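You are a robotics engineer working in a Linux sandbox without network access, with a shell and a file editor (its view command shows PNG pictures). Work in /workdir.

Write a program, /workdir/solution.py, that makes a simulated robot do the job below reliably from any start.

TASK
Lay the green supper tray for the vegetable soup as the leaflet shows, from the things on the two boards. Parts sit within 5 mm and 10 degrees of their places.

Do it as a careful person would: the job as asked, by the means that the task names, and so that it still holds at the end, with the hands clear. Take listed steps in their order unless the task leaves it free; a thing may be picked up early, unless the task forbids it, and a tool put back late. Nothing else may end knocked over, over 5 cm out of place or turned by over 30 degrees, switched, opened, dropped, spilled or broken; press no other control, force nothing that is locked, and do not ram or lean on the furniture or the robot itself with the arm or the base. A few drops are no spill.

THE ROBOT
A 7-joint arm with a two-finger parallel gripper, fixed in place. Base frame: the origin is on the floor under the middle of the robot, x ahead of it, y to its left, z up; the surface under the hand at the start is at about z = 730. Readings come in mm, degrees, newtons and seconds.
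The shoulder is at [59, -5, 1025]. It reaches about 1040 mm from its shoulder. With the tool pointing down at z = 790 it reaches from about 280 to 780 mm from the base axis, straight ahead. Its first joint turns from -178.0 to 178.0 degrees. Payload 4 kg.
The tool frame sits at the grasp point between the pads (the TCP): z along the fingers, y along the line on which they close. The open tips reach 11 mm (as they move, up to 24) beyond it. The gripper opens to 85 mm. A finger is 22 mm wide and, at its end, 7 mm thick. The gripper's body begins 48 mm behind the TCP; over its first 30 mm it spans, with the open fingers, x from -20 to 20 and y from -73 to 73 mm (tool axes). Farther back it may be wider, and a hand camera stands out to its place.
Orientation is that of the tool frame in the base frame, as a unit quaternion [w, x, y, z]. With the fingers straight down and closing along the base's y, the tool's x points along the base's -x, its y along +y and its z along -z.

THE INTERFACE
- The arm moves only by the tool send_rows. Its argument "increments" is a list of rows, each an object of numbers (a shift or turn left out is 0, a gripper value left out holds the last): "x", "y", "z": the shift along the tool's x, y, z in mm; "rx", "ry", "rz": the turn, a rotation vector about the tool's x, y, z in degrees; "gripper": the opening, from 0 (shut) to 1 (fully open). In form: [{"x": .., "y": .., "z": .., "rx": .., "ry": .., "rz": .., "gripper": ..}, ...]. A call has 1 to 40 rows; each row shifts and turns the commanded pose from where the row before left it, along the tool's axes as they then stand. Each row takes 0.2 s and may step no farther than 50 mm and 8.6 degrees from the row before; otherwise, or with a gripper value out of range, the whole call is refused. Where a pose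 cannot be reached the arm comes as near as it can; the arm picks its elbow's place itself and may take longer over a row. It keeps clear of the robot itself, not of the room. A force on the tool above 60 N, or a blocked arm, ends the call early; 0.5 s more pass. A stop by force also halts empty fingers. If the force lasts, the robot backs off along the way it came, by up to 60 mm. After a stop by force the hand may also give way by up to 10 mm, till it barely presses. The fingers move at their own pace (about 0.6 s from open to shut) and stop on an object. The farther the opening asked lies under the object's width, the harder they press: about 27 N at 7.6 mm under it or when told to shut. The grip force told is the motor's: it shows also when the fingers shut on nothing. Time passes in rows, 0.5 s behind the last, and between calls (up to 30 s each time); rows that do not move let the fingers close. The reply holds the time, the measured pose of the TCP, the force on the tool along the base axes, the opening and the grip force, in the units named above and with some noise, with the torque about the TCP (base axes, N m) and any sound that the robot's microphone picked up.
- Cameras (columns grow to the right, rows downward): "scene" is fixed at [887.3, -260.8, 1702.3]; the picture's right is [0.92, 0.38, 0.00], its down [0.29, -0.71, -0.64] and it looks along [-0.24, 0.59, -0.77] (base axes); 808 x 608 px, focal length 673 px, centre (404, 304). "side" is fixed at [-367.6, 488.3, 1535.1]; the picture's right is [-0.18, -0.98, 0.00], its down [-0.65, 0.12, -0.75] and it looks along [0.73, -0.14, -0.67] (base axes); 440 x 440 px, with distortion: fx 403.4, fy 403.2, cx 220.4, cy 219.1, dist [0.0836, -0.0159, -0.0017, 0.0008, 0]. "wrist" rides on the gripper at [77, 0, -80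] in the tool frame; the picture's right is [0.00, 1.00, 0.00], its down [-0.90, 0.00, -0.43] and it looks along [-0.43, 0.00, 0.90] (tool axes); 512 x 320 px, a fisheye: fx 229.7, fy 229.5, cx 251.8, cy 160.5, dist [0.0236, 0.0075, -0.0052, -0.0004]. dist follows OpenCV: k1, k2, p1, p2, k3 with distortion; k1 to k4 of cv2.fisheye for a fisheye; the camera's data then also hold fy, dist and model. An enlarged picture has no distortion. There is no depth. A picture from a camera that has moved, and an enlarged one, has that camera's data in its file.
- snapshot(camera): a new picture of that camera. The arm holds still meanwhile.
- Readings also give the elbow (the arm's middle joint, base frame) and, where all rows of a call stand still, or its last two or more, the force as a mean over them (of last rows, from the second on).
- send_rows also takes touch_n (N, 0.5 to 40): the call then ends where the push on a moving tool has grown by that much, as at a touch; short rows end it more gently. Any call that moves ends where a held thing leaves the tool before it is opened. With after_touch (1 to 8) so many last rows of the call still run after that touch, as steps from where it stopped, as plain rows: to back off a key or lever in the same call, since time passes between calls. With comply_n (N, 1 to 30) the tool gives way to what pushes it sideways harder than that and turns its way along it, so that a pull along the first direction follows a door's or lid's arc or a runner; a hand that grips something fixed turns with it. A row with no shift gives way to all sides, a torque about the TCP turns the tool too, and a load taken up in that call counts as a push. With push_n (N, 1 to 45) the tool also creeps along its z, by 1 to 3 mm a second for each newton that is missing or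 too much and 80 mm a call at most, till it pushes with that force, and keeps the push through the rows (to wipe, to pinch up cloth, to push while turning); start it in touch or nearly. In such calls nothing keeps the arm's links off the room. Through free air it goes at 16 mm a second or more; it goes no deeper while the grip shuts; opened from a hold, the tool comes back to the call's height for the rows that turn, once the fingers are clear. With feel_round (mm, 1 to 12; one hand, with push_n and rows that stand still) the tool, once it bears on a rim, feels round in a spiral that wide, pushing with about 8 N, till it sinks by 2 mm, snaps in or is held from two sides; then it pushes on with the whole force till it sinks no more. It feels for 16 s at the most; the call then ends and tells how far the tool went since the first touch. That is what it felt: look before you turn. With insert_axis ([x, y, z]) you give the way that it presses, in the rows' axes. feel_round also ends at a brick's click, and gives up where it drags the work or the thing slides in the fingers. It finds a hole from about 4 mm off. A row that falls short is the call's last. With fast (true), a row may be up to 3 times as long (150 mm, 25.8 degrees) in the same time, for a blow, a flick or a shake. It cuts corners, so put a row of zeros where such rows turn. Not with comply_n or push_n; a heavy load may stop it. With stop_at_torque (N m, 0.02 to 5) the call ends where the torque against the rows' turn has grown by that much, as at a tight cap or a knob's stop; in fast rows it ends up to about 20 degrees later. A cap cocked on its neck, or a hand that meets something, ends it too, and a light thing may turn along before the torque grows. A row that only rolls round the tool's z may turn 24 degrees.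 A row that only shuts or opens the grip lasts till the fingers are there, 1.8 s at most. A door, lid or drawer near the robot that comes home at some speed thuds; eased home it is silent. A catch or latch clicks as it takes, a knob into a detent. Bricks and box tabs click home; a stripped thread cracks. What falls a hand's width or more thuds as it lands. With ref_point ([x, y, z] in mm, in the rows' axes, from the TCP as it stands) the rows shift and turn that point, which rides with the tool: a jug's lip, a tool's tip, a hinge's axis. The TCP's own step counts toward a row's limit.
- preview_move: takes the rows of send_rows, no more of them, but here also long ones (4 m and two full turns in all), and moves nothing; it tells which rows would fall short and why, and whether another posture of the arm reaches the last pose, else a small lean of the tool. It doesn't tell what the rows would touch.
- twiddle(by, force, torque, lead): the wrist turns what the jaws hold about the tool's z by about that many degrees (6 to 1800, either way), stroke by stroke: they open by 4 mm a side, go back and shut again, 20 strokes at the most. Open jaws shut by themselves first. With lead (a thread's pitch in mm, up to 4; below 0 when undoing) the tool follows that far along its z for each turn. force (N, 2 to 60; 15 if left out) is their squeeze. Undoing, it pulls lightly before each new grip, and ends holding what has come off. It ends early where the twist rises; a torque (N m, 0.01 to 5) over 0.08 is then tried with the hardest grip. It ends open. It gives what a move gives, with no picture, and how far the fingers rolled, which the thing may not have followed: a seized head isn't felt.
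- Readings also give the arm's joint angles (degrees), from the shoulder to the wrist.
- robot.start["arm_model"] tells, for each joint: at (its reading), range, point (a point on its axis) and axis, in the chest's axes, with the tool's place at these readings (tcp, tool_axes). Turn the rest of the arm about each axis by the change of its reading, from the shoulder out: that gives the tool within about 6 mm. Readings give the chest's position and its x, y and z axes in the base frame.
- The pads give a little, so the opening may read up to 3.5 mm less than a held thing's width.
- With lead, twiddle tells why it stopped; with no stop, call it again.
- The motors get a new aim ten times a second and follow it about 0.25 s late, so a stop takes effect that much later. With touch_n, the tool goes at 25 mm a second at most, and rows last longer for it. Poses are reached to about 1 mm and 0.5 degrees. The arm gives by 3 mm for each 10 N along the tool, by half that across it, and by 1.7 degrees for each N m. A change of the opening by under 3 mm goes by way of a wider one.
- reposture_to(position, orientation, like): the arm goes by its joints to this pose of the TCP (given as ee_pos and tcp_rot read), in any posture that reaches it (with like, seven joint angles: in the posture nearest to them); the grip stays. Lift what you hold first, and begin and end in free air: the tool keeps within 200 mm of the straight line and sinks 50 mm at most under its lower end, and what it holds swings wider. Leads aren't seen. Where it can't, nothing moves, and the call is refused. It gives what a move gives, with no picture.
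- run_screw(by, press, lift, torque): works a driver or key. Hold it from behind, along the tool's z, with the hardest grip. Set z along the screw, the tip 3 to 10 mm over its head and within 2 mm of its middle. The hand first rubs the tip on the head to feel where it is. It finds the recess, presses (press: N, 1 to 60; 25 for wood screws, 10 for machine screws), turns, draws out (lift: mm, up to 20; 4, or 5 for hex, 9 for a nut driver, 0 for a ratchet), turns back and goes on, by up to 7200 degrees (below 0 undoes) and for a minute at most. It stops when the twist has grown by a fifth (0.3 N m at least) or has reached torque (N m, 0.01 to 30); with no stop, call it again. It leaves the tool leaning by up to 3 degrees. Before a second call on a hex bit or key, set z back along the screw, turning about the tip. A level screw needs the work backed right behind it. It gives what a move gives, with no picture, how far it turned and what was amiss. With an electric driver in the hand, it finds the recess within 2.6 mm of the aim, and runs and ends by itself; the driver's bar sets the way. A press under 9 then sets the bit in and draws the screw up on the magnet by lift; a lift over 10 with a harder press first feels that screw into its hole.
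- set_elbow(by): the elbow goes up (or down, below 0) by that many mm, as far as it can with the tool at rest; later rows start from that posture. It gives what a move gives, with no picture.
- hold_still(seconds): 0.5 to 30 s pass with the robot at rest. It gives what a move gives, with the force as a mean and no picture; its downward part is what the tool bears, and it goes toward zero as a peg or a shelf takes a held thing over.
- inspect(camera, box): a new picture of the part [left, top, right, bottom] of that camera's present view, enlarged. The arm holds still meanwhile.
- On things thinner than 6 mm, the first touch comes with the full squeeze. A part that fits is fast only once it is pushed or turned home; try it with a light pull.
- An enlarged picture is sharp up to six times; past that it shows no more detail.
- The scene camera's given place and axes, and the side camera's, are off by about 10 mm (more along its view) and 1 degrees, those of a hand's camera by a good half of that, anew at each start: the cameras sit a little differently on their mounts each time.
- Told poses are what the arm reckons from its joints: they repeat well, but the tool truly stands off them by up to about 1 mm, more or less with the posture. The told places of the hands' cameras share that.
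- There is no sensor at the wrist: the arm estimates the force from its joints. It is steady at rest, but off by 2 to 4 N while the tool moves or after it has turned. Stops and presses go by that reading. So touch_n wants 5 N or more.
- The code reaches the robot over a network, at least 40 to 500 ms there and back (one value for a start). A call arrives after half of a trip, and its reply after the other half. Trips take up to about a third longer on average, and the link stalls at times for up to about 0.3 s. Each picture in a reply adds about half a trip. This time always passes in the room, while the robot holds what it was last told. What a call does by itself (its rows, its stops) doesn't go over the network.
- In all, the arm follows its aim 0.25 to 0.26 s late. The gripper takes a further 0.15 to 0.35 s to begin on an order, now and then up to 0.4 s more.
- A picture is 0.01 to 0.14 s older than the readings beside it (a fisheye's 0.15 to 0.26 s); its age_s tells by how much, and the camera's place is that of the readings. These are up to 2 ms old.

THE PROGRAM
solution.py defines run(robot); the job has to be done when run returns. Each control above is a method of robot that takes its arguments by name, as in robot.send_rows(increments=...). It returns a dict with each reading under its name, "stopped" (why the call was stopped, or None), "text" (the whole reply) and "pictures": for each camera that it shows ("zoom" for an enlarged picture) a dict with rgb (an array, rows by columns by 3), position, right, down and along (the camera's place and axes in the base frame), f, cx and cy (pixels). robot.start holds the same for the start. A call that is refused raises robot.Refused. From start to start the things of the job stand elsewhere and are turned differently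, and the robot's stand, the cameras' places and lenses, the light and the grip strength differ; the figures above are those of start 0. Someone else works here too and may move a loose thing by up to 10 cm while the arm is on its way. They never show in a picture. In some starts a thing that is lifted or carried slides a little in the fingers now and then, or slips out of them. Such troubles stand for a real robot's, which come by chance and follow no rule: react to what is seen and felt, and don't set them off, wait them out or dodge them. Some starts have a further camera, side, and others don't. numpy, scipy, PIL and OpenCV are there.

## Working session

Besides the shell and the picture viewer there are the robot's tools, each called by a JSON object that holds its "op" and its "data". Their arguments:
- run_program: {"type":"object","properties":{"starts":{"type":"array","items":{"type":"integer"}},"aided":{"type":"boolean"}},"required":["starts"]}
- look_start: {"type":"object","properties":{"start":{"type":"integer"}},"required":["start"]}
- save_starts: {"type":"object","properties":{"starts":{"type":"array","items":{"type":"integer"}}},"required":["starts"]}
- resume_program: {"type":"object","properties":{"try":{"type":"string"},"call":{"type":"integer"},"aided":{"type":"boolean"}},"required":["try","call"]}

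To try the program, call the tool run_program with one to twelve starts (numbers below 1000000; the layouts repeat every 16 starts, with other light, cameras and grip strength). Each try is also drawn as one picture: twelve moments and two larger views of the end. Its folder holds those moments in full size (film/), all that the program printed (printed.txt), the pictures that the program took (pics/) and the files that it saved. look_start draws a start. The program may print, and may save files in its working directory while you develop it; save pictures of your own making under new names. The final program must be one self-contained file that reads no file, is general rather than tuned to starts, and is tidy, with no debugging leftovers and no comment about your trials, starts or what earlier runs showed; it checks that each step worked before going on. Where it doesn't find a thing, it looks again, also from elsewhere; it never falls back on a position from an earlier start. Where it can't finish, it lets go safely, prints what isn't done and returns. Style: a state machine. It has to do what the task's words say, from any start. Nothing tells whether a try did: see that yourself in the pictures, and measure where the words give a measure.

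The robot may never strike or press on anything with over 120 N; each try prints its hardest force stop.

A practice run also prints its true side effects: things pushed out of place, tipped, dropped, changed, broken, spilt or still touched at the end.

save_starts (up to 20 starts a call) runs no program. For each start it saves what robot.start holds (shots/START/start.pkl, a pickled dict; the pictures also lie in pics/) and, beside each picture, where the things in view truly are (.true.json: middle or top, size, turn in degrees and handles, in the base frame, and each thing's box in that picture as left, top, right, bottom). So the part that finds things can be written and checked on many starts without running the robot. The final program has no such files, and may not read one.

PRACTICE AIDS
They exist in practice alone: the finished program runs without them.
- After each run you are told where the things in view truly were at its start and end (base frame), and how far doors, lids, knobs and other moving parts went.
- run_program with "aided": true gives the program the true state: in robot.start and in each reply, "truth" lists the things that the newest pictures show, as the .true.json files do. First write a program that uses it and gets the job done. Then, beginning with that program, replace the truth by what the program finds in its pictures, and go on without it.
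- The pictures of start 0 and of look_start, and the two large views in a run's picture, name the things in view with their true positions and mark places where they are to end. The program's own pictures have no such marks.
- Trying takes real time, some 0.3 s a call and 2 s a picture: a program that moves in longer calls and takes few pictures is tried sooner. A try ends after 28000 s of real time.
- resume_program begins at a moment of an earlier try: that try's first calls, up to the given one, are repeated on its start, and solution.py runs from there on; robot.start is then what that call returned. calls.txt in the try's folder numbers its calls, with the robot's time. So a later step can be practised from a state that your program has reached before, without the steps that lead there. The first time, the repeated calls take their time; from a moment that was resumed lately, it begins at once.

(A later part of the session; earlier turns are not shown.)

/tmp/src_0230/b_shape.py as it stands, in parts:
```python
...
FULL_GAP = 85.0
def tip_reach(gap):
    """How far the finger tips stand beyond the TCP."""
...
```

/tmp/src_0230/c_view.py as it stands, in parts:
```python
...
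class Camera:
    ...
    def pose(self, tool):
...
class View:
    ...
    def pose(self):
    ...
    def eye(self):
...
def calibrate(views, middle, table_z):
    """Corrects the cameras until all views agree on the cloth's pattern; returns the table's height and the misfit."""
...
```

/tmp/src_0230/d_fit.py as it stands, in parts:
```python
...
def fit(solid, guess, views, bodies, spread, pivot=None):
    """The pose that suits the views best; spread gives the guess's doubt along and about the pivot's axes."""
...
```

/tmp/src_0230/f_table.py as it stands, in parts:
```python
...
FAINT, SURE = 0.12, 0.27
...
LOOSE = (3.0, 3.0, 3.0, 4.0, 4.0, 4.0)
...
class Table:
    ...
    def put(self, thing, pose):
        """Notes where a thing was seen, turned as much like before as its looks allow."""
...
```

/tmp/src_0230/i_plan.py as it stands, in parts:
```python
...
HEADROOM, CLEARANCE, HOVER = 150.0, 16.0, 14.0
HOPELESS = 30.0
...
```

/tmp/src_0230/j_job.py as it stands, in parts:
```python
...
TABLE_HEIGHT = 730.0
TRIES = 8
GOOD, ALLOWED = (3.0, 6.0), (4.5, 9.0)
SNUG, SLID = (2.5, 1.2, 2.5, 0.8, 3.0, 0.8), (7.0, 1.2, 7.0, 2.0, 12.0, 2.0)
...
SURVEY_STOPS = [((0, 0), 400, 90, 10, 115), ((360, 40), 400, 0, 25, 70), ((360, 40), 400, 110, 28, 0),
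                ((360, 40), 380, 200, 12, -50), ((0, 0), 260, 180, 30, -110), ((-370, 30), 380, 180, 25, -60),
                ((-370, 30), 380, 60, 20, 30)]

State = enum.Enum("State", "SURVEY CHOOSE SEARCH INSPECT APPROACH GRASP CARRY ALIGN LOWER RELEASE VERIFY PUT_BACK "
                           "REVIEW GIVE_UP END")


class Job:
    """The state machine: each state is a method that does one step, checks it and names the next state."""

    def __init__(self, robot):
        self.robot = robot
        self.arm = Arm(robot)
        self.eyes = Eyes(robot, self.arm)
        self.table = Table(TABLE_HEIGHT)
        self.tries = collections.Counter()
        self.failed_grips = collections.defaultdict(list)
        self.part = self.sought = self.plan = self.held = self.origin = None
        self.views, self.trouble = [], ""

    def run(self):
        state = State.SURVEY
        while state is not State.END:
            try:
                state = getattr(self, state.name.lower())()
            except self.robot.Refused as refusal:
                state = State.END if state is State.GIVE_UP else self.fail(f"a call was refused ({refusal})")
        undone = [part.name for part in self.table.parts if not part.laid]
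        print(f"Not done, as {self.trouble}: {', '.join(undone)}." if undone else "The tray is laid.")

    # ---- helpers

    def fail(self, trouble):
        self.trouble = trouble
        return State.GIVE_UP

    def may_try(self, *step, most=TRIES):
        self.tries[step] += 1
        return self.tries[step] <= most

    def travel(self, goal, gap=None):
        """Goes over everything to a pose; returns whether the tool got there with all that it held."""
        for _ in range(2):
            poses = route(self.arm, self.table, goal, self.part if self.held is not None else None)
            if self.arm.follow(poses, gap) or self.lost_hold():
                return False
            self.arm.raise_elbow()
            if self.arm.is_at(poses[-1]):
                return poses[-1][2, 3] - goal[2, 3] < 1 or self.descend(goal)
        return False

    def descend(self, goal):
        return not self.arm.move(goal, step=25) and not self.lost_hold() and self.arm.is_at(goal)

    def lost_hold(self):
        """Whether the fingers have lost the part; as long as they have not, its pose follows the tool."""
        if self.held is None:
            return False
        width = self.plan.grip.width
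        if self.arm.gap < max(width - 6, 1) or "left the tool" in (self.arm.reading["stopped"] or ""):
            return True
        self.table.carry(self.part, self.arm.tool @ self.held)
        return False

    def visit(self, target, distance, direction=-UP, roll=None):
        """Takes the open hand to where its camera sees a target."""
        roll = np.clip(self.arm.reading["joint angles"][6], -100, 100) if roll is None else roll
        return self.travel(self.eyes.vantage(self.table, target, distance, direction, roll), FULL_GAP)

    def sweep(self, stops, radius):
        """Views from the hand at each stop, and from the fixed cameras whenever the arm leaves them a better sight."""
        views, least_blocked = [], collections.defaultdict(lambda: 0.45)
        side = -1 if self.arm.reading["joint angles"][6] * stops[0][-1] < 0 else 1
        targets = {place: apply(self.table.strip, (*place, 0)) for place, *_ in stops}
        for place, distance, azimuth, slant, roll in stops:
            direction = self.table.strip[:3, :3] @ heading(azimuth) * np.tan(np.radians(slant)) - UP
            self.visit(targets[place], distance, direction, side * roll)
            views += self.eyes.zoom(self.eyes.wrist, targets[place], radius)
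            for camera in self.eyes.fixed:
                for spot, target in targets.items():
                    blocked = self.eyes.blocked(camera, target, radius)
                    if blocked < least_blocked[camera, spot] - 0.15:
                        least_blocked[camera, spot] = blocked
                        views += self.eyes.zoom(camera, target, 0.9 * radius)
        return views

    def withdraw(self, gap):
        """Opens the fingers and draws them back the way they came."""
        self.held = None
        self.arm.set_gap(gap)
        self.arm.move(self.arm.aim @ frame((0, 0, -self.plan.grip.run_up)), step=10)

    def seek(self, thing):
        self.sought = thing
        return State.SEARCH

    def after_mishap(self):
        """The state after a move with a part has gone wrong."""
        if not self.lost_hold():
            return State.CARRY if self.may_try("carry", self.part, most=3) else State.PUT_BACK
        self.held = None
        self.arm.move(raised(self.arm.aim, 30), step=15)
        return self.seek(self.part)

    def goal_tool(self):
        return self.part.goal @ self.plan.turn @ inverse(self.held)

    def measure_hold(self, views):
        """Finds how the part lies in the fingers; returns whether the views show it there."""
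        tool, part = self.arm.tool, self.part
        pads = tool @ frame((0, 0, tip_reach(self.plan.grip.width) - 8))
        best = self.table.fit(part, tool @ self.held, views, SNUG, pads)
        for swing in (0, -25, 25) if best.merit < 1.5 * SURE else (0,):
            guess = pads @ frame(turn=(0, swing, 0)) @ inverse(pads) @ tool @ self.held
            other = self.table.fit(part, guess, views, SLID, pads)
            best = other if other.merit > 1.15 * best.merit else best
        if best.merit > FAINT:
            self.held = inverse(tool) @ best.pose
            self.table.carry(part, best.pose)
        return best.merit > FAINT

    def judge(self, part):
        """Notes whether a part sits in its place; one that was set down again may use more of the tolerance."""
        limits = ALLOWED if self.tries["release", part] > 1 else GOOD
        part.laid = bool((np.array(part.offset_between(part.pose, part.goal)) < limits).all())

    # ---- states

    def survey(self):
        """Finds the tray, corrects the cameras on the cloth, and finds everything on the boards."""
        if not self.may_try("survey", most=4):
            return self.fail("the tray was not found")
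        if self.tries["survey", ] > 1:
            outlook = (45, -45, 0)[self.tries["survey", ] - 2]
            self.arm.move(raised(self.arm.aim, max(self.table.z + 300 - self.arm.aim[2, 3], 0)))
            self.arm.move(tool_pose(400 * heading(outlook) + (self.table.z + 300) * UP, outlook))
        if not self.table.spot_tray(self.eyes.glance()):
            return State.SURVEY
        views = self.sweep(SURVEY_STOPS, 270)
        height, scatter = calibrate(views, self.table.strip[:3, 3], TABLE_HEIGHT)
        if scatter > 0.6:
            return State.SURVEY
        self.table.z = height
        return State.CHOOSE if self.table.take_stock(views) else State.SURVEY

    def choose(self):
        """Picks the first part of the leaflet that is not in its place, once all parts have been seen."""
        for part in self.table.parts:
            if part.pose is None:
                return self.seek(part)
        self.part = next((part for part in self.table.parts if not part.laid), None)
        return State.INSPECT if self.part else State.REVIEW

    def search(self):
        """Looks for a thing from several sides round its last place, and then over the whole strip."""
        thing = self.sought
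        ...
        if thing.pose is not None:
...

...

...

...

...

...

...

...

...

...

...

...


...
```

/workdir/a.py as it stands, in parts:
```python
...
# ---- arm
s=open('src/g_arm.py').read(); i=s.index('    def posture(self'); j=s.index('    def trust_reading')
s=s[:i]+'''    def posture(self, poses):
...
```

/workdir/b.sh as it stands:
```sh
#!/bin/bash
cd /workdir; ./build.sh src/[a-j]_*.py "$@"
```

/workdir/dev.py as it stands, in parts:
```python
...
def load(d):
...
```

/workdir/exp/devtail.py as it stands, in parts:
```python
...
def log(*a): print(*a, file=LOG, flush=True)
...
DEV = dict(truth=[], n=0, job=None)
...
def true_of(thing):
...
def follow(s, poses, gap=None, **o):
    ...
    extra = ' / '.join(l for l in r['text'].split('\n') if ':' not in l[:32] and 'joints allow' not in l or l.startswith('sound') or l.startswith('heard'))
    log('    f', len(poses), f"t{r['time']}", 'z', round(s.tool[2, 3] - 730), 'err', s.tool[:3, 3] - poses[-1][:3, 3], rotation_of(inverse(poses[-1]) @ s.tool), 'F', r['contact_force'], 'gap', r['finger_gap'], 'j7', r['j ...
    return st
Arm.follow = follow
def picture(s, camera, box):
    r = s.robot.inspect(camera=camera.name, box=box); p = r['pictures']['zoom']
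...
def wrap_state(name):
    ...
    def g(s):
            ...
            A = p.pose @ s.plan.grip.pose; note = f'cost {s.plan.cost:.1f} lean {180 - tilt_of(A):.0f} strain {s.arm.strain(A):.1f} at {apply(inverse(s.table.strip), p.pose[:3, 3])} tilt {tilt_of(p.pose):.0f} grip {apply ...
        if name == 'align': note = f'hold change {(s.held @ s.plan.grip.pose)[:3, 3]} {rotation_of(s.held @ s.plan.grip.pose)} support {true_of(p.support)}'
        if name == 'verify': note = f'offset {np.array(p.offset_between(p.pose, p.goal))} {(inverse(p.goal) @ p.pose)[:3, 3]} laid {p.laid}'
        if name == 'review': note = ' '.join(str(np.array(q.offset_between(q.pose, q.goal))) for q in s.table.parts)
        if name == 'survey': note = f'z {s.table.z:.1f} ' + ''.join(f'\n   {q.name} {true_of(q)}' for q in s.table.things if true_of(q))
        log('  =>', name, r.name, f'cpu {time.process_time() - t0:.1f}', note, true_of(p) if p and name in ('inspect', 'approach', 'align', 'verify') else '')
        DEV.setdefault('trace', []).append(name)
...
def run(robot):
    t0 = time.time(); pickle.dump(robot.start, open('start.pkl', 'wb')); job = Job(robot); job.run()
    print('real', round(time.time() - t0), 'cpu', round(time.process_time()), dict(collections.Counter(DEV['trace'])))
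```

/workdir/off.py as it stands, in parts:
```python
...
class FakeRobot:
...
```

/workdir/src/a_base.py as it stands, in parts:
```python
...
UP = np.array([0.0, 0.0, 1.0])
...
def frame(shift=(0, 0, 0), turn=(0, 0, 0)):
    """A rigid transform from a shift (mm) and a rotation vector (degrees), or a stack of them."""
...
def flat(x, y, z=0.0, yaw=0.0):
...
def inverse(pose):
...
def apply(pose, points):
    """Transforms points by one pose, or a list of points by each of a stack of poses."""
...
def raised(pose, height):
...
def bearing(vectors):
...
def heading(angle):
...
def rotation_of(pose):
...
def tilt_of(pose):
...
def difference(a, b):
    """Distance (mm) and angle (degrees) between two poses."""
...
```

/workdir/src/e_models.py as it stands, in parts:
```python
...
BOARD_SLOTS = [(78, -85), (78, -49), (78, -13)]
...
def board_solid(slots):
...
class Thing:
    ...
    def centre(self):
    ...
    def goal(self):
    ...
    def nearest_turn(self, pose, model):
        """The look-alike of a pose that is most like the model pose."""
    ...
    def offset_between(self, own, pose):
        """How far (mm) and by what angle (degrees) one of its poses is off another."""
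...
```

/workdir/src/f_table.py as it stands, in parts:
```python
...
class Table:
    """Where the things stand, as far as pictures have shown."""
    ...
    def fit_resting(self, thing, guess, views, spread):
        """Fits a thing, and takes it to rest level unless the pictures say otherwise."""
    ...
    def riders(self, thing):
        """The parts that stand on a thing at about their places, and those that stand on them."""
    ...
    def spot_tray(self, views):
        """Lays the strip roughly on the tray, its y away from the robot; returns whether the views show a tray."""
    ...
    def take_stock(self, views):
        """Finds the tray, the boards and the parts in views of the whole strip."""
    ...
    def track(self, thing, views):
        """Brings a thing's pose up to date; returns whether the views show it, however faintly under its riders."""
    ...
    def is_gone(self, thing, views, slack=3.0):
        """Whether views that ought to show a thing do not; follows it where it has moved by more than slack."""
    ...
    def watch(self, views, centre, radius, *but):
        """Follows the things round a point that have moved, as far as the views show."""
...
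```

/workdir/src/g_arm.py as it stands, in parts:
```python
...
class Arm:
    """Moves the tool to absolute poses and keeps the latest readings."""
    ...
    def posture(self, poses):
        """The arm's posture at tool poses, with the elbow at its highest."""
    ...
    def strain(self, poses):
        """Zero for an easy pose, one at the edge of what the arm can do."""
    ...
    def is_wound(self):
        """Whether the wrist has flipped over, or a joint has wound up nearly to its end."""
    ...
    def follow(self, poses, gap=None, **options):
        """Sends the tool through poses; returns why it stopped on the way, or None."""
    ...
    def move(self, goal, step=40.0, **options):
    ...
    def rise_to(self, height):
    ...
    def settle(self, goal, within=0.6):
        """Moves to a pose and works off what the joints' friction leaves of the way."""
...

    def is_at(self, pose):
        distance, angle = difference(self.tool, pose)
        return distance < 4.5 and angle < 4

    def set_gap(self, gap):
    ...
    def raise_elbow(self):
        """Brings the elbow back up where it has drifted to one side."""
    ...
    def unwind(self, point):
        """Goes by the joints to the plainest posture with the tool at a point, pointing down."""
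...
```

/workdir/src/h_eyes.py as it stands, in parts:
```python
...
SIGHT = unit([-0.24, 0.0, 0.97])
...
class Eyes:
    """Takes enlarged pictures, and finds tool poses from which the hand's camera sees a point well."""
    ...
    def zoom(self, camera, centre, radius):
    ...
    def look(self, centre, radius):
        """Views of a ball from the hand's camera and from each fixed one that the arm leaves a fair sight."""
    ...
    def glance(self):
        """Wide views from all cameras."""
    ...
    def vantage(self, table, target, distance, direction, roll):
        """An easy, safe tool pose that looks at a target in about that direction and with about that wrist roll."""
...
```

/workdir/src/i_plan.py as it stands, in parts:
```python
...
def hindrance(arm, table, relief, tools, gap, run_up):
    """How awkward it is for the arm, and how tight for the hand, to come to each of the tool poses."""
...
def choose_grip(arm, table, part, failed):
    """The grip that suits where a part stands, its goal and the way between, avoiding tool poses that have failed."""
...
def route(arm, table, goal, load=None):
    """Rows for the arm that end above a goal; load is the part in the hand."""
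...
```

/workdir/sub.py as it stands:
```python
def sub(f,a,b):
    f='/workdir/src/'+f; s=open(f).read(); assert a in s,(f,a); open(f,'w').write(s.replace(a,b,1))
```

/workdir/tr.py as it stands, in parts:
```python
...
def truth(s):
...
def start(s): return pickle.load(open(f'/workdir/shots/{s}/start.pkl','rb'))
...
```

```bash
cd /workdir; python3 - <<'E'
s=open('src/j_job.py').read()
i=s.index('class Job:')
head=s[:i].replace('''State = enum.Enum("State", "SURVEY CHOOSE SEARCH INSPECT APPROACH GRASP CARRY ALIGN LOWER RELEASE VERIFY PUT_BACK "
                           "REVIEW GIVE_UP END")''','''State = enum.Enum("State", "SURVEY CHOOSE SEARCH INSPECT APPROACH GRASP LIFT CARRY ALIGN LOWER RELEASE VERIFY "
                           "PUT_BACK LOST REVIEW GIVE_UP END")''')
open('src/j_job.py','w').write(head+'''class Job:
    """The state machine: each state is a method that does one step, checks it and names the next state."""

    def __init__(self, robot):
        self.robot = robot
        self.arm = Arm(robot)
        self.eyes = Eyes(robot, self.arm)
        self.table = Table(TABLE_HEIGHT)
        self.tries = collections.Counter()
        self.failed_grips = collections.defaultdict(list)
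        self.first_places = {}
        self.part = self.sought = self.plan = self.held = self.origin = None
        self.views, self.trouble = [], ""

    def run(self):
        state = State.SURVEY
        while state is not State.END:
            try:
                state = getattr(self, state.name.lower())()
            except self.robot.Refused as refusal:
                state = State.END if state is State.GIVE_UP else self.fail(f"a call was refused ({refusal})")
            if state is not State.END and self.lost_hold():
                state = State.LOST
        undone = [part.name for part in self.table.parts if not part.laid]
        print(f"Not done, as {self.trouble}: {', '.join(undone)}." if undone else "The tray is laid.")

    # ---- helpers

    def fail(self, trouble):
        self.trouble = trouble
        return State.GIVE_UP

    def seek(self, thing):
        self.sought = thing
        return State.SEARCH

    def may_try(self, *step, most=TRIES):
        self.tries[step] += 1
        return self.tries[step] <= most

    def lost_hold(self):
        """Whether the fingers have lost the part; as long as they have not, its pose follows the tool."""
        if self.held is None:
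            return False
        if self.arm.gap < 1.2:
            return True
        self.part.pose = self.arm.tool @ self.held
        return False

    def pass_over(self, goal, gap=None):
        """Goes over everything on the way until the tool is above a pose; returns whether it got there."""
        for _ in range(3):
            if self.held is None and self.table.strip is not None and self.arm.is_wound():
                self.arm.rise_to(self.table.z + 300)
                self.arm.unwind(apply(self.table.strip, (0, -50, 300)))
            poses = route(self.arm, self.table, goal, self.part if self.held is not None else None)
            self.arm.follow(poses, gap)
            if self.lost_hold() or self.arm.reading["stopped"]:
                return False
            self.arm.raise_elbow()
            if self.arm.is_at(poses[-1], within=8):
                return True
        return False

    def travel(self, goal, gap):
        """Takes the empty hand to a pose from above; returns whether it got there."""
        if not self.pass_over(goal, gap):
            return False
        return self.arm.is_at(goal, within=8) or not self.arm.move(goal, step=25)

    def visit(self, target, distance, direction=-UP, roll=None):
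        """Takes the open hand to where its camera sees a target."""
        roll = np.clip(self.arm.roll, -100, 100) if roll is None else roll
        self.travel(self.eyes.vantage(self.table, target, distance, direction, roll), FULL_GAP)

    def sweep(self, stops, radius):
        """Views from the hand at each stop, and from the fixed cameras whenever the arm leaves them a better sight."""
        views, least_blocked = [], collections.defaultdict(lambda: 0.45)
        side = -1 if self.arm.roll * stops[0][-1] < 0 else 1
        targets = {place: apply(self.table.strip, (*place, 0)) for place, *_ in stops}
        for place, distance, azimuth, slant, roll in stops:
            direction = self.table.strip[:3, :3] @ heading(azimuth) * np.tan(np.radians(slant)) - UP
            self.visit(targets[place], distance, direction, side * roll)
            views += self.eyes.zoom(self.eyes.wrist, targets[place], radius)
            for camera in self.eyes.fixed:
                for spot, target in targets.items():
                    blocked = self.eyes.blocked(camera, target, radius)
                    if blocked < least_blocked[camera, spot] - 0.15:
                        least_blocked[camera, spot] = blocked
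                        views += self.eyes.zoom(camera, target, 0.9 * radius)
        return views

    def withdraw(self, gap):
        """Opens the fingers and draws them back the way they came."""
        self.held = None
        self.arm.set_gap(gap)
        self.arm.move(self.arm.aim @ frame((0, 0, -self.plan.grip.run_up)), step=10)

    def goal_tool(self, height=0.0):
        """The tool's pose that brings the held part to a height above its goal."""
        return raised(self.part.goal @ self.plan.turn @ inverse(self.held), height)

    def measure_hold(self, views):
        """Finds how the part lies in the fingers; returns whether the views show it there."""
        tool, part = self.arm.tool, self.part
        pads = tool @ frame((0, 0, tip_reach(self.plan.grip.width) - 8))
        best = self.table.fit(part, tool @ self.held, views, SNUG, pads)
        shifts = [np.eye(4)]
        if best.merit < 1.5 * SURE:
            downhill = -UP @ tool[:3, :3] * (1, 0, 1)
            shifts += [frame(15 * downhill), frame(turn=(0, -25, 0)), frame(turn=(0, 25, 0))]
        for shift in shifts:
            other = self.table.fit(part, pads @ shift @ inverse(pads) @ tool @ self.held, views, SLID, pads)
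            best = other if other.merit > 1.15 * best.merit else best
        if best.merit > FAINT:
            self.held, part.pose = inverse(tool) @ best.pose, best.pose
        return best.merit > FAINT

    def judge(self):
        """Notes which parts sit in their places; one that is newly set down has less of the tolerance to use."""
        for part in self.table.parts:
            limits = ALLOWED if part.laid or self.tries["release", part] > 1 else GOOD
            part.laid = bool((np.array(part.offset_between(part.pose, part.seat)) < limits).all())

    # ---- states

    def survey(self):
        """Finds the tray, corrects the cameras on the cloth, and finds everything on the boards."""
        if not self.may_try("survey", most=4):
            return self.fail("the tray was not found")
        if self.tries["survey", ] > 1:
            outlook = (45, -45, 0)[self.tries["survey", ] - 2]
            self.arm.rise_to(self.table.z + 300)
            self.arm.unwind(400 * heading(outlook) + (self.table.z + 300) * UP)
        if not self.table.spot_tray(self.eyes.glance()):
            return State.SURVEY
        views = self.sweep(SURVEY_STOPS, 270)
        height, scatter = calibrate(views, self.table.strip[:3, 3], TABLE_HEIGHT)
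        if scatter > 0.6:
            return State.SURVEY
        self.table.z = height
        return State.CHOOSE if self.table.take_stock(views) else State.SURVEY

    def choose(self):
        """Picks the first part of the leaflet that is not in its place; whatever stands on it is set aside first."""
        for part in self.table.parts:
            if part.pose is None:
                return self.seek(part)
            self.first_places.setdefault(part, part.pose)
        self.judge()
        due = next((part for part in self.table.parts if not part.laid), None)
        if not due:
            return State.REVIEW
        self.part = [due, *self.table.riders(due)][-1]
        self.part.aside = None if self.part is due else self.first_places[self.part]
        return State.INSPECT

    def search(self):
        """Looks for a thing from several sides round its last place, and then over the whole strip."""
        thing = self.sought
        if not self.may_try("search", thing, most=5):
            return self.fail(f"the {thing.name} was not found")
        areas = [(SURVEY_STOPS, self.table.strip @ flat(0, 50), (640, 280))]
        if thing.pose is not None:
            place = tuple(apply(inverse(self.table.strip), thing.centre)[:2])
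            turn = 50 * self.tries["search", thing]
            stops = [(place, 340, turn + 120 * k, 22, 70 - 70 * k) for k in range(3)]
            areas.insert(0, (stops, flat(*thing.centre[:2], self.table.z), (190, 190)))
        for stops, region, half in areas:
            views = self.sweep(stops, 230)
            sighting = self.table.search(thing, views, region, half, fallen=True)
            if sighting.merit > (SURE if stops is not SURVEY_STOPS else FAINT):
                self.table.put(thing, sighting.pose)
                self.table.watch(views, thing.centre, 250, thing)
                return State.CHOOSE
        return State.SEARCH

    def inspect(self):
        """Looks at the part and its neighbours from above, and plans the grip."""
        part, table = self.part, self.table
        if not self.may_try("inspect", part):
            return self.fail(f"the {part.name} could not be put in its place")
        before = part.centre
        tool = part.pose @ choose_grip(self.arm, table, part, self.failed_grips[part]).grip.pose
        self.visit(before, 280, tool[:3, :3] @ SIGHT, self.arm.posture(tool).roll)
        self.views = self.eyes.look(before, 170)
        if not table.track(part, self.views):
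            return self.seek(part)
        table.watch(self.views, part.centre, 220, part)
        if np.linalg.norm(part.centre - before) > 40:
            return State.INSPECT
        self.plan = choose_grip(self.arm, table, part, self.failed_grips[part])
        return State.APPROACH if self.plan.cost < HOPELESS else self.seek(part)

    def approach(self):
        """Brings the open fingers before the part and makes sure from close by that it is still there."""
        part, grip = self.part, self.plan.grip
        if not self.travel(part.pose @ grip.pose @ frame((0, 0, -grip.run_up)), grip.opening):
            self.failed_grips[part].append(part.pose @ grip.pose)
            return State.INSPECT
        views = self.eyes.zoom(self.eyes.wrist, part.centre, part.solid.radius + 25)
        glimpse = self.table.fit(part, part.pose, views, SHIFTED)
        if glimpse.merit < FAINT or part.offset_between(glimpse.pose, part.pose)[0] > 6:
            return State.INSPECT
        self.table.put(part, self.table.fit_resting(part, part.pose, views + self.views, LOOSE).pose)
        return State.GRASP

    def grasp(self):
        """Goes in gently, shuts the fingers and checks that they hold the part's width."""
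        part, grip = self.part, self.plan.grip
        self.origin = part.pose @ grip.pose
        if not self.arm.settle(self.origin @ frame((0, 0, -grip.run_up)), within=0.9):
            self.arm.move(self.origin, step=5, touch_n=8)
        if self.arm.is_at(self.origin):
            self.arm.set_gap(0)
            if max(grip.width - 5, 1.5) < self.arm.gap < grip.width + 5:
                self.held = inverse(grip.hanging)
                return State.LIFT
        self.failed_grips[part].append(self.origin)
        self.withdraw(grip.opening)
        return State.INSPECT

    def lift(self):
        """Lifts the part a little and looks whether it hangs in the fingers as it should."""
        part, grip = self.part, self.plan.grip
        if self.arm.move(raised(self.arm.aim, part.sunk + CLEARANCE), step=8) or self.lost_hold():
            return State.PUT_BACK
        if not self.measure_hold(self.eyes.look(part.centre, part.solid.radius + 40)):
            return State.PUT_BACK
        distance, angle = part.offset_between(self.held, inverse(grip.hanging))
        return State.PUT_BACK if distance > 10 and self.may_try("grip anew", part, most=2) else State.CARRY

    def carry(self):
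        """Takes the part to above its goal."""
        return State.ALIGN if self.pass_over(self.goal_tool(self.part.sunk + HOVER)) else State.PUT_BACK

    def align(self):
        """Measures the held part and what it is to stand on in the same pictures, and lines them up."""
        part, grip, table = self.part, self.plan.grip, self.table
        on_tray = part.support is table.tray
        between = (part.centre + apply(part.goal, part.solid.centre)) / 2
        views = self.eyes.look(between, (170 if on_tray else 85) + abs(part.centre - between)[2])
        if not self.may_try("align", part, most=3 * TRIES) or not self.measure_hold(views):
            return State.PUT_BACK
        if part.aside is None and table.is_gone(part.support, views, slack=3 if on_tray else 0):
            return State.PUT_BACK
        relief = table.relief(part.goal[:3, 3], 300, 1.5, part)
        if hindrance(self.arm, table, relief, self.goal_tool()[None], grip.release, grip.run_up)[0] > HOPELESS:
            return State.PUT_BACK
        hover = self.goal_tool(part.sunk + HOVER)
        height = max(self.arm.tool[2, 3] - hover[2, 3], 0)
        distance, angle = difference(self.arm.tool, raised(hover, height))
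        if distance > 25:
            return State.CARRY
        if height > 4:
            if not self.arm.move(raised(hover, height)) and self.arm.move(hover, step=5, touch_n=8):
                self.arm.move(raised(self.arm.aim, HOVER), step=8)
            return State.ALIGN
        return State.ALIGN if self.arm.settle(hover) or distance > 7 or angle > 6 else State.LOWER

    def lower(self):
        """Sets the part down by touch, and checks by the height that it has gone in."""
        self.arm.move(self.goal_tool(-6), step=3, touch_n=6)
        if self.arm.tool[2, 3] - self.goal_tool()[2, 3] < 6:
            return State.RELEASE
        self.arm.move(self.goal_tool(self.part.sunk + HOVER), step=8)
        return State.ALIGN

    def release(self):
        part = self.part
        self.tries["release", part] += 1
        self.withdraw(self.plan.grip.release)
        part.pose = part.nearest_turn(part.pose, part.goal)
        return State.VERIFY

    def verify(self):
        """Measures the part against what it stands on, that against the tray, and looks over the other parts."""
        chain, table = [self.part], self.table
        while chain[0].support and self.part.aside is None:
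            chain.insert(0, chain[0].support)
        self.visit(chain[0].centre, 320)
        views = self.eyes.look(chain[0].centre, 200)
        for thing in chain:
            if not table.track(thing, views):
                return self.seek(thing)
        table.watch(views, chain[0].centre, 170, *chain)
        return State.CHOOSE

    def put_back(self):
        """Sets the part down by touch where it was taken from."""
        over = raised(self.origin, self.part.sunk + CLEARANCE)
        if not self.arm.is_at(over, within=8):
            self.pass_over(over)
        if not self.lost_hold():
            self.arm.move(raised(self.arm.aim, self.origin[2, 3] - 6 - self.arm.aim[2, 3]), step=4, touch_n=7)
        if self.lost_hold():
            return State.LOST
        self.failed_grips[self.part].append(self.origin)
        self.withdraw(self.plan.grip.opening)
        return State.INSPECT if self.tries["align", self.part] == 0 else self.seek(self.part.support)

    def lost(self):
        """Lifts the empty fingers clear of a part that has slipped out of them."""
        self.held = None
        self.arm.move(raised(self.arm.aim, 40), step=15)
        return self.seek(self.part)

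    def review(self):
        """Looks over the finished tray from two sides, with the hand clear of it."""
        place = tuple(apply(inverse(self.table.strip), self.table.tray.centre)[:2])
        views = self.sweep([(place, 330, 90, 20, 40), (place, 330, 200, 20, -40)], 210)
        for thing in (self.table.tray, *self.table.parts):
            if not self.table.track(thing, views):
                thing.laid = False
                return self.seek(thing)
        self.judge()
        return State.END if all(part.laid for part in self.table.parts) else State.CHOOSE

    def give_up(self):
        """Leaves nothing in the fingers, and lifts the hand clear."""
        if self.held is not None:
            self.put_back()
        self.arm.rise_to(self.table.z + 250)
        return State.END


def run(robot):
    Job(robot).run()
''')
from sub import sub
sub('g_arm.py','''    def is_at(self, pose):
        distance, angle = difference(self.tool, pose)
        return distance < 4.5 and angle < 4''','''    def is_at(self, pose, within=4.5):
        distance, angle = difference(self.tool, pose)
        return distance < within and angle < 4''')
E
cat > plan1.py <<'E'
from off import *
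def world(s):
    arm=Arm(FakeRobot(TR.start(s%16))); tb=Table(730.); P=pickle.load(open(f'/tmp/poses{s}.pkl','rb'))
    T=TR.truth(s%16); F=flat(*T['green supper tray']['centre'][:2],730,T['green supper tray']['yaw'])
    for t,p in zip(tb.things,P): t.pose=t.nearest_turn(p,F)
    left,right=sorted(tb.boards,key=lambda b:apply(inverse(F),b.centre)[0]); right.solid=board_solid(BOARD_SLOTS)
    tb.strip=flat(*((left.centre+tb.tray.centre+right.centre)/3)[:2],730,bearing(right.centre-left.centre))
    return arm,tb
if __name__=='__main__':
  out={}
  for s in map(int,sys.argv[1:]):
    arm,tb=world(s); t0=time.time()
    for k,p in enumerate(tb.parts):
        pl=choose_grip(arm,tb,p,[]); A=p.pose@pl.grip.pose; B=p.goal@pl.turn@pl.grip.hanging
        arm.aim=arm.tool=raised(A,p.sunk+CLEARANCE); arm.gap=pl.grip.width; arm.roll=arm.posture(A).roll; p.pose=arm.tool@inverse(pl.grip.hanging)
        R=np.array(route(arm,tb,raised(B,p.sunk+HOVER),p)); h=(R@inverse(pl.grip.hanging))[:,2,3]-730
        out.setdefault((k,p.name),[]).append(f"{pl.cost:.1f} L{180-tilt_of(A):.0f} s{arm.strain(R).max():.1f} h{h.max():.0f}/{h.mean():.0f}")
        p.pose=p.goal; p.laid=True
  out[(0,'time')]=[f'{time.time()-t0:.0f}']
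  for k in out: print(k[1][:6].ljust(6),'|'.join(x.ljust(20) for x in out[k]))
E
(python3 plan1.py 16 17 18 19 20 21 22 23 > /tmp/p1 2>&1 &  python3 plan1.py 24 25 26 27 28 29 30 31 > /tmp/p2 2>&1; wait); cat /tmp/p1 /tmp/p2
```

```text
cruet  0.7 L15 s0.0 h41/40 |1.0 L15 s0.0 h41/40 |1.5 L26 s0.1 h118/72|0.6 L15 s0.0 h41/40 |0.3 L0 s0.0 h40/40  |0.1 L0 s0.0 h42/41  |0.5 L15 s0.0 h41/41 |4.6 L44 s0.0 h102/53
salt p 2.6 L30 s0.0 h109/72|2.0 L15 s0.2 h102/58|2.2 L15 s0.2 h109/71|0.0 L0 s0.0 h93/66  |0.0 L0 s0.0 h54/54  |3.1 L15 s0.2 h126/73|0.0 L1 s0.0 h55/54  |0.0 L0 s0.0 h80/59  
pepper 0.0 L1 s0.0 h90/66  |0.2 L1 s0.0 h69/55  |0.4 L16 s0.0 h91/59 |0.0 L1 s0.0 h86/59  |0.2 L1 s0.0 h91/64  |2.0 L16 s0.0 h114/71|0.0 L1 s0.0 h89/52  |3.2 L31 s0.1 h116/82
olive  0.2 L15 s0.0 h95/60 |0.4 L15 s0.0 h113/76|0.0 L0 s0.0 h97/62  |0.2 L15 s0.0 h95/60 |2.0 L30 s0.2 h123/83|1.1 L15 s0.0 h129/92|1.9 L30 s0.1 h124/90|0.2 L0 s0.0 h96/62  
almond 0.2 L15 s0.0 h91/60 |0.0 L0 s0.0 h87/58  |0.6 L15 s0.1 h92/65 |3.1 L30 s0.4 h131/96|0.0 L0 s0.0 h92/58  |0.0 L0 s0.0 h92/65  |1.3 L30 s0.0 h90/50 |0.0 L0 s0.0 h94/62  
saucer 4.8 L46 s0.3 h95/84 |1.6 L46 s0.0 h88/74 |1.8 L46 s0.3 h86/68 |1.7 L46 s0.1 h69/55 |2.1 L46 s0.0 h89/74 |5.1 L46 s0.1 h94/74 |1.4 L46 s0.0 h70/55 |2.0 L36 s0.0 h106/74
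bowl   0.1 L10 s0.0 h47/44 |0.3 L10 s0.0 h101/66|0.1 L10 s0.0 h66/53 |0.8 L18 s0.1 h101/61|0.0 L10 s0.0 h76/59 |0.1 L10 s0.0 h48/44 |0.3 L10 s0.0 h106/63|0.0 L10 s0.0 h69/54 
toast  1.3 L0 s0.0 h87/75  |4.7 L0 s0.5 h107/76 |2.1 L0 s0.1 h88/76  |1.3 L0 s0.0 h88/72  |1.8 L0 s0.1 h87/78  |4.0 L0 s0.5 h88/77  |2.3 L0 s0.3 h88/70  |1.9 L0 s0.0 h89/78  
toast  1.5 L45 s0.0 h60/57 |0.8 L0 s0.0 h59/56  |0.8 L0 s0.0 h92/71  |0.6 L0 s0.0 h91/70  |1.3 L0 s0.1 h59/57  |0.5 L15 s0.0 h60/58 |1.9 L30 s0.0 h60/58 |2.1 L30 s0.0 h89/67 
toast  0.4 L0 s0.0 h59/57  |0.8 L0 s0.0 h59/57  |0.8 L15 s0.0 h60/58 |0.5 L15 s0.0 h59/57 |0.1 L0 s0.0 h87/65  |0.3 L15 s0.0 h91/70 |0.3 L0 s0.0 h90/68  |1.3 L30 s0.0 h60/57 
toast  2.5 L15 s0.0 h92/71 |3.1 L15 s0.0 h92/72 |2.5 L15 s0.0 h93/69 |2.4 L15 s0.0 h92/72 |2.9 L15 s0.0 h92/71 |2.3 L15 s0.0 h93/72 |2.5 L15 s0.0 h93/72 |2.6 L15 s0.0 h93/72 
spoon  6.0 L0 s0.0 h87/63  |11.8 L0 s0.6 h87/61 |7.0 L0 s0.2 h87/65  |6.0 L0 s0.0 h87/66  |7.6 L0 s0.1 h86/64  |10.2 L0 s0.3 h87/64 |7.1 L0 s0.2 h87/63  |7.4 L0 s0.2 h88/66  
time   4                   
Traceback (most recent call last):
  File "/workdir/plan1.py", line 12, in <module>
    arm,tb=world(s); t0=time.time()
           ~~~~~^^^
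  File "/workdir/plan1.py", line 5, in world
    for t,p in zip(tb.things,P): t.pose=t.nearest_turn(p,F)
                                        ~~~~~~~~~~~~~~^^^^^
  File "/workdir/src/e_models.py", line 131, in nearest_turn
    return min(pose @ self.turns, key=lambda turned: difference(turned, model)[1])
               ~~~~~^~~~~~~~~~~~
ValueError: matmul: Input operand 0 does not have enough dimensions (has 0, gufunc core with signature (n?,k),(k,m?)->(n?,m?) requires 1)
```

```bash
cd /workdir; python3 - <<'E'
from sub import sub
sub('j_job.py','''        """Whether the fingers have lost the part; as long as they have not, its pose follows the tool."""
        if self.held is None:
            return False
        if self.arm.gap < 1.2:
            return True
        self.part.pose = self.arm.tool @ self.held
        return False
''','''        """Lets a held part's pose follow the tool; returns whether the fingers have lost it."""
        if self.held is None:
            return False
        self.part.pose = self.arm.tool @ self.held
        return self.arm.gap < 1.2 or "left the tool" in (self.arm.reading["stopped"] or "")
''')
sub('j_job.py','''slack=3 if on_tray else 0):
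            return State.PUT_BACK''','''slack=3 if on_tray else 0):
            self.sought = part.support
            return State.PUT_BACK''')
sub('j_job.py','''        self.failed_grips[self.part].append(self.origin)
        self.withdraw(self.plan.grip.opening)
        return State.INSPECT if self.tries["align", self.part] == 0 else self.seek(self.part.support)
''','''        if not self.may_try("same grip", self.part, most=1):
            self.failed_grips[self.part].append(self.origin)
        self.withdraw(self.plan.grip.opening)
        return State.SEARCH if self.sought else State.INSPECT
''')
sub('j_job.py','''                self.table.watch(views, thing.centre, 250, thing)
''','''                self.table.watch(views, thing.centre, 250, thing)
                self.sought = None
''')
sub('j_job.py','''        distance, angle = part.offset_between(self.held, inverse(grip.hanging))
        return State.PUT_BACK if distance > 10 and self.may_try("grip anew", part, most=2) else State.CARRY
''','''        slid = part.offset_between(self.held, inverse(grip.hanging))[0] > 10
        return State.PUT_BACK if slid and self.may_try("grip anew", part, most=2) else State.CARRY
''')
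s=open('exp/devtail.py').read()
s=s.replace("""'j7', r['joint angles'][6], o or ''""","""'j', np.round(r['joint angles'][2:]).astype(int)[[0, 2, 3, 4]], o or ''""")
s=s.replace("""if name == 'align': note = f'hold change {(s.held @ s.plan.grip.pose)[:3, 3]} {rotation_of(s.held @ s.plan.grip.pose)} support {true_of(p.support)}'""",
"""if name in ('align', 'lift') and s.held is not None:
            h = p.nearest_turn(s.held, inverse(s.plan.grip.hanging)); g = inverse(s.plan.grip.hanging)
            note = f'hold change {apply(h, p.solid.centre) - apply(g, p.solid.centre)} {rotation_of(h @ inverse(g))} support {true_of(p.support) if name == "align" else ""}'""")
s=s.replace("""{(inverse(p.goal) @ p.pose)[:3, 3]} laid {p.laid}'""","""{(inverse(p.goal) @ p.pose)[:3, 3]}'""")
s=s.replace("('inspect', 'approach', 'align', 'verify')","('inspect', 'approach', 'align', 'verify', 'lift')")
s=s.replace("def picture(s, camera, box):","""_unwind = Arm.unwind
def unwind(s, p):
    log('    UNWIND from', s.reading['joint angles']); _unwind(s, p); log('    to', s.reading['joint angles'], s.tool[:3, 3] - p)
Arm.unwind = unwind
def picture(s, camera, box):""")
s=s.replace("print('real', round(time.time() - t0), 'cpu', round(time.process_time()), dict(collections.Counter(DEV['trace'])))","print('real', round(time.time() - t0), {k: v for k, v in collections.Counter(DEV['trace']).items() if k in ('survey', 'search', 'inspect', 'grasp', 'put_back', 'lost', 'release', 'review')})")
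open('exp/devtail.py','w').write(s)
E
cat > lg.sh <<'E'
#!/bin/bash
# short account of a run: unusual transitions only
for d in "$@"; do for e in /workdir/runs/$d; do echo "== $(basename $e)"; tail -3 $e/printed.txt | cut -c1-220
awk '/^[A-Z_]+ /{cur=$0} /=> /{k=$2" "$3; if(k=="align ALIGN") n++; else if($2!="align") n=0; if(k=="release VERIFY") {if(cur2==substr(cur,9,9)&&cur!~/toast t/) print NR": AGAIN "cur; cur2=substr(cur,9,9)}
if(k!="choose INSPECT"&&k!="inspect APPROACH"&&k!="approach GRASP"&&k!="grasp LIFT"&&k!="lift CARRY"&&k!="carry ALIGN"&&k!="align LOWER"&&k!="lower RELEASE"&&k!="release VERIFY"&&k!="survey CHOOSE"&&k!="choose REVIEW"&&k!="search CHOOSE"&&k!="verify CHOOSE"&&!(k=="align ALIGN"&&n<2)) print NR": "cur" "substr($0,3,170)} /stopped/&&(!/changed by as much/||cur!~/LOWER|PUT_BACK/){print NR": "cur" STOP "substr($0,index($0,"stopped"),60)} /out of reach|thud|sound|UNWIND/{print NR": "cur" "substr($0,length($0)-100)}' $e/log.txt; done; done
E
./b.sh exp/devtail.py; python3 -c "import solution" && rm -f log.txt; cat det4.py
```

```text
1748 solution.py
from col1 import *
NAME={'tray':'green supper tray','saucer':'yellow saucer','bowl':'yellow bowl','spoon':'yellow spoon'}
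def err(t,pose,P):
    ks=[k for k in P if k.startswith({'toast':'toast half'}.get(t.name,NAME.get(t.name,t.name)))]
    c=lambda p: apply(p,t.solid.centre); k=min(ks,key=lambda k:np.linalg.norm(c(P[k][1])-c(pose)))
    return c(pose)-c(P[k][1]),wrap(bearing(pose[:3,0])-bearing(P[k][1][:3,0]),t.period or .01),P[k][2]
if __name__=='__main__':
  for s in map(int,sys.argv[1:]):
    V,T,z,arm=survey(s); P=truthposes(T); F=P['green supper tray'][1]; tb=Table(z); t0=time.time(); tb.strip=flat(*F[:2,3],z,bearing(F[:3,0]))@flat(12,-15,0,4)
    ok=tb.take_stock(V)
    print(s,ok,np.round(apply(inverse(F),tb.strip[:3,3])[:2]),round(bearing(tb.strip[:3,0])),' '.join('--' if t.pose is None else f"{np.hypot(*err(t,t.pose,P)[0][:2]):.0f},{abs(err(t,t.pose,P)[1]):.0f}" for t in tb.things),[round(apply(inverse(F),b.centre)[0]) for b in tb.boards if b.pose is not None],round(time.time()-t0),flush=True)
    pickle.dump([t.pose for t in tb.things],open(f'/tmp/poses{s}.pkl','wb'))
```

{"op": "run_program", "data": {"starts": [7,0], "aided": true}}

```text
start 7: the program ran to its end; ended at 725 s after 551 calls; force stops 0; side effects: none; picture: runs/014_start7/film.png
truly, at the start (base frame, mm): green supper tray middle [512.0, 234.0, 738.0], turned -45.0 degrees; cruet block middle [850.0, 93.0, 750.0], turned 148.0 degrees; olive oil cruet middle [701.0, 48.0, 797.0], turned 92.0 degrees; salt pot middle [621.0, -46.0, 761.0], turned 82.0 degrees; pepper pot middle [810.0, 252.0, 760.0], turned -122.0 degrees; almond oil cruet middle [643.0, 26.0, 797.0], turned -133.0 degrees; yellow saucer middle [194.0, 643.0, 746.0], turned 124.0 degrees; yellow bowl middle [370.0, 487.0, 766.0], turned -34.0 degrees; toast rack middle [310.0, 398.0, 754.0], turned 56.0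 degrees; toast half middle [746.0, -99.0, 768.0], turned -45.0 degrees; toast half middle [771.0, -74.0, 768.0], turned -45.0 degrees; toast half middle [797.0, -48.0, 768.0], turned -45.0 degrees; yellow spoon middle [200.0, 469.0, 750.0], turned -34.0 degrees; beech board middle [285.0, 496.0, 734.0], turned -34.0 degrees
truly, at the end (base frame, mm): green supper tray middle [512.0, 234.0, 738.0], turned -45.0 degrees; cruet block middle [560.0, 283.0, 747.0], turned 136.0 degrees; olive oil cruet middle [508.0, 335.0, 798.0], turned 123.0 degrees; salt pot middle [543.0, 298.0, 770.0], turned 123.0 degrees; pepper pot middle [578.0, 265.0, 770.0], turned -69.0 degrees; almond oil cruet middle [612.0, 231.0, 798.0], turned -111.0 degrees; yellow saucer middle [432.0, 271.0, 744.0], turned 124.0 degrees; yellow bowl middle [433.0, 271.0, 765.0], turned -63.0 degrees; toast rack middle [561.0, 144.0, 749.0], turned 135.0 degrees; toast half middle [560.0, 144.0, 769.0], turned -44.0 degrees; toast half middle [543.0, 125.0, 769.0], turned -44.0 degrees; toast half middle [577.0, 163.0, 769.0], turned -45.0 degrees; yellow spoon middle [495.0, 199.0, 745.0], turned -135.0 degrees; beech board middle [751.0, 16.0, 742.0], turned -45.0 degrees; bread plate middle [728.0, 397.0, 749.0], turned -45.0 degrees; bread slice middle [746.0, 402.0, 769.0]
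The tray is laid.
real 843 {'survey': 1, 'inspect': 16, 'grasp': 16, 'release': 16, 'review': 2}

start 0: the program ran to its end; ended at 632 s after 406 calls; force stops 0; side effects: none; picture: runs/014_start0/film.png
truly, at the start (base frame, mm): green supper tray middle [461.0, 402.0, 738.0], turned -43.0 degrees; cruet block middle [712.0, 224.0, 752.0], turned -45.0 degrees; olive oil cruet middle [672.0, 162.0, 797.0], turned 30.0 degrees; salt pot middle [735.0, 386.0, 760.0], turned -116.0 degrees; pepper pot middle [597.0, 55.0, 760.0], turned 72.0 degrees; almond oil cruet middle [551.0, 191.0, 797.0], turned -171.0 degrees; yellow saucer middle [192.0, 694.0, 749.0], turned -48.0 degrees; yellow bowl middle [312.0, 612.0, 766.0], turned -43.0 degrees; toast rack middle [211.0, 513.0, 754.0], turned 42.0 degrees; toast half middle [675.0, 42.0, 768.0], turned -45.0 degrees; toast half middle [701.0, 67.0, 768.0], turned -45.0 degrees; toast half middle [726.0, 93.0, 768.0], turned -45.0 degrees; yellow spoon middle [122.0, 610.0, 750.0], turned -48.0 degrees; beech board middle [680.0, 157.0, 742.0], turned -45.0 degrees
truly, at the end (base frame, mm): green supper tray middle [461.0, 402.0, 738.0], turned -43.0 degrees; cruet block middle [507.0, 452.0, 747.0], turned -43.0 degrees; olive oil cruet middle [454.0, 502.0, 798.0], turned 71.0 degrees; salt pot middle [489.0, 469.0, 770.0], turned -85.0 degrees; pepper pot middle [524.0, 435.0, 770.0], turned 113.0 degrees; almond oil cruet middle [562.0, 402.0, 798.0], turned -160.0 degrees; yellow saucer middle [378.0, 437.0, 744.0], turned -89.0 degrees; yellow bowl middle [378.0, 437.0, 765.0], turned -62.0 degrees; toast rack middle [510.0, 312.0, 749.0], turned -43.0 degrees; toast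 half middle [526.0, 331.0, 769.0], turned -43.0 degrees; toast half middle [510.0, 313.0, 769.0], turned -44.0 degrees; toast half middle [493.0, 294.0, 769.0], turned -44.0 degrees; yellow spoon middle [446.0, 367.0, 745.0], turned -134.0 degrees; bread slice middle [675.0, 544.0, 769.0]; bread plate middle [657.0, 538.0, 749.0], turned -45.0 degrees; soup spoon middle [567.0, 628.0, 768.0], turned -48.0 degrees
The tray is laid.
real 699 {'survey': 1, 'inspect': 12, 'grasp': 12, 'release': 12, 'review': 1}
```

```bash
cd /workdir; ./lg.sh '014_*' | cut -c1-230; grep -h "=> verify\|=> review" runs/014_start7/log.txt | cut -c1-200
```

```text
== 014_start0
The tray is laid.
real 699 {'survey': 1, 'inspect': 12, 'grasp': 12, 'release': 12, 'review': 1}
1081: REVIEW spoon t620.9 => review END cpu 2.1 [0.9 0.5] [1.5 0.4] [0.7 0.4] [0.7 0.3] [0.9 0.3] [1.5 0.1] [0.9 0.2] [1.3 0.1] [1.7 0.1] [0.4 0.7] [0.7 0.6] [2.6 0.5] 
== 014_start7
The tray is laid.
real 843 {'survey': 1, 'inspect': 16, 'grasp': 16, 'release': 16, 'review': 2}
272: LOWER pepper pot t161.5 => lower ALIGN cpu 0.0  
288: LOWER pepper pot t168.1 => lower ALIGN cpu 0.0  
1205: REVIEW spoon t591.4 => review CHOOSE cpu 2.3 [0.9 0.3] [1.3 0.1] [1.8 0.3] [0.9 0.3] [1.1 0.1] [5.3 0.2] [1.1 0.4] [0.8 0.3] [2.  0.2] [0.2 0.3] [1.  0.4] [4.2 3. ] 
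1509: REVIEW bowl t716.7 => review END cpu 2.1 [0.4 0.4] [1.3 0.3] [2.2 0.2] [1.  0.4] [1.3 0.1] [0.9 0.3] [0.9 0.3] [0.4 0.3] [1.7 0.2] [0.4 0.4] [0.6 0.2] [1.6 0.8] 
  => verify CHOOSE cpu 0.3 offset [0.5 0.2] [-0.2  0.4  0.2] TRUE err [-0.8  1.  -0.4] yaw -0.4 tilt 0
  => verify CHOOSE cpu 0.4 offset [1.8 0.1] [ 1.1 -1.4  0.3] TRUE err [-0.8 -0.2  1.1] yaw -0.0 tilt 0
  => verify CHOOSE cpu 0.4 offset [1.7 0.2] [ 1.6 -0.4 -0.2] TRUE err [-0.3  0.8  1.1] yaw 0.0 tilt 0
  => verify CHOOSE cpu 0.6 offset [0.2 0.1] [ 0.1  0.1 -0. ] TRUE err [-0.7 -1.1  0.2] yaw 0.0 tilt 0
  => verify CHOOSE cpu 0.5 offset [1.5 0.2] [ 0.4 -1.2 -0.1] TRUE err [-0.9  1.2  0. ] yaw -0.0 tilt 0
  => verify CHOOSE cpu 0.6 offset [4.5 0.6] [ 4.3 -0.6  0.7] TRUE err [ 0.2  1.  -0.8] yaw -0.0 tilt 0
  => verify CHOOSE cpu 0.7 offset [3.8 0.6] [3.5 0.8 0.7] TRUE err [-0.3  0.4 -0.6] yaw -0.0 tilt 0
  => verify CHOOSE cpu 1.2 offset [0.9 0.3] [-0.8  0.3  0.4] TRUE err [-0.4  0.4  0. ] yaw -0.0 tilt 0
  => verify CHOOSE cpu 0.7 offset [0.7 0.2] [0.7 0.  0.1] TRUE err [-0.2  0.5 -0.2] yaw 0.5 tilt 0
  => verify CHOOSE cpu 0.9 offset [2.  0.4] [-1.7 -0.9 -0. ] TRUE err [-0.6  0.4 -0.5] yaw 0.2 tilt 0
  => verify CHOOSE cpu 1.0 offset [0.4 0.2] [-0.1  0.2 -0.1] TRUE err [-0.3  1.5 -0.5] yaw -0.6 tilt 0
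  => verify CHOOSE cpu 1.4 offset [0.9 0.3] [-0.7 -0.4 -0.1] TRUE err [-0.5  0.9 -0.4] yaw -0.6 tilt 0
  => verify CHOOSE cpu 0.9 offset [1.8 0.4] [-1.5 -0.8  0.5] TRUE err [-0.7  0.4  2. ] yaw 0.4 tilt 23
  => review CHOOSE cpu 2.3 [0.9 0.3] [1.3 0.1] [1.8 0.3] [0.9 0.3] [1.1 0.1] [5.3 0.2] [1.1 0.4] [0.8 0.3] [2.  0.2] [0.2 0.3] [1.  0.4] [4.2 3. ] 
  => verify CHOOSE cpu 0.4 offset [0.3 0.1] [ 0.3 -0.1  0.1] TRUE err [-0.3  0.8  1. ] yaw 0.0 tilt 0
  => verify CHOOSE cpu 0.8 offset [0.9 0.8] [-0.2  0.1  0.9] TRUE err [-0.8  0.6 -1. ] yaw 0.0 tilt 0
  => verify CHOOSE cpu 1.1 offset [0.8 0.4] [-0.   0.8  0.3] TRUE err [-0.2  0.5  0.2] yaw 0.0 tilt 0
  => review END cpu 2.1 [0.4 0.4] [1.3 0.3] [2.2 0.2] [1.  0.4] [1.3 0.1] [0.9 0.3] [0.9 0.3] [0.4 0.3] [1.7 0.2] [0.4 0.4] [0.6 0.2] [1.6 0.8] 
```

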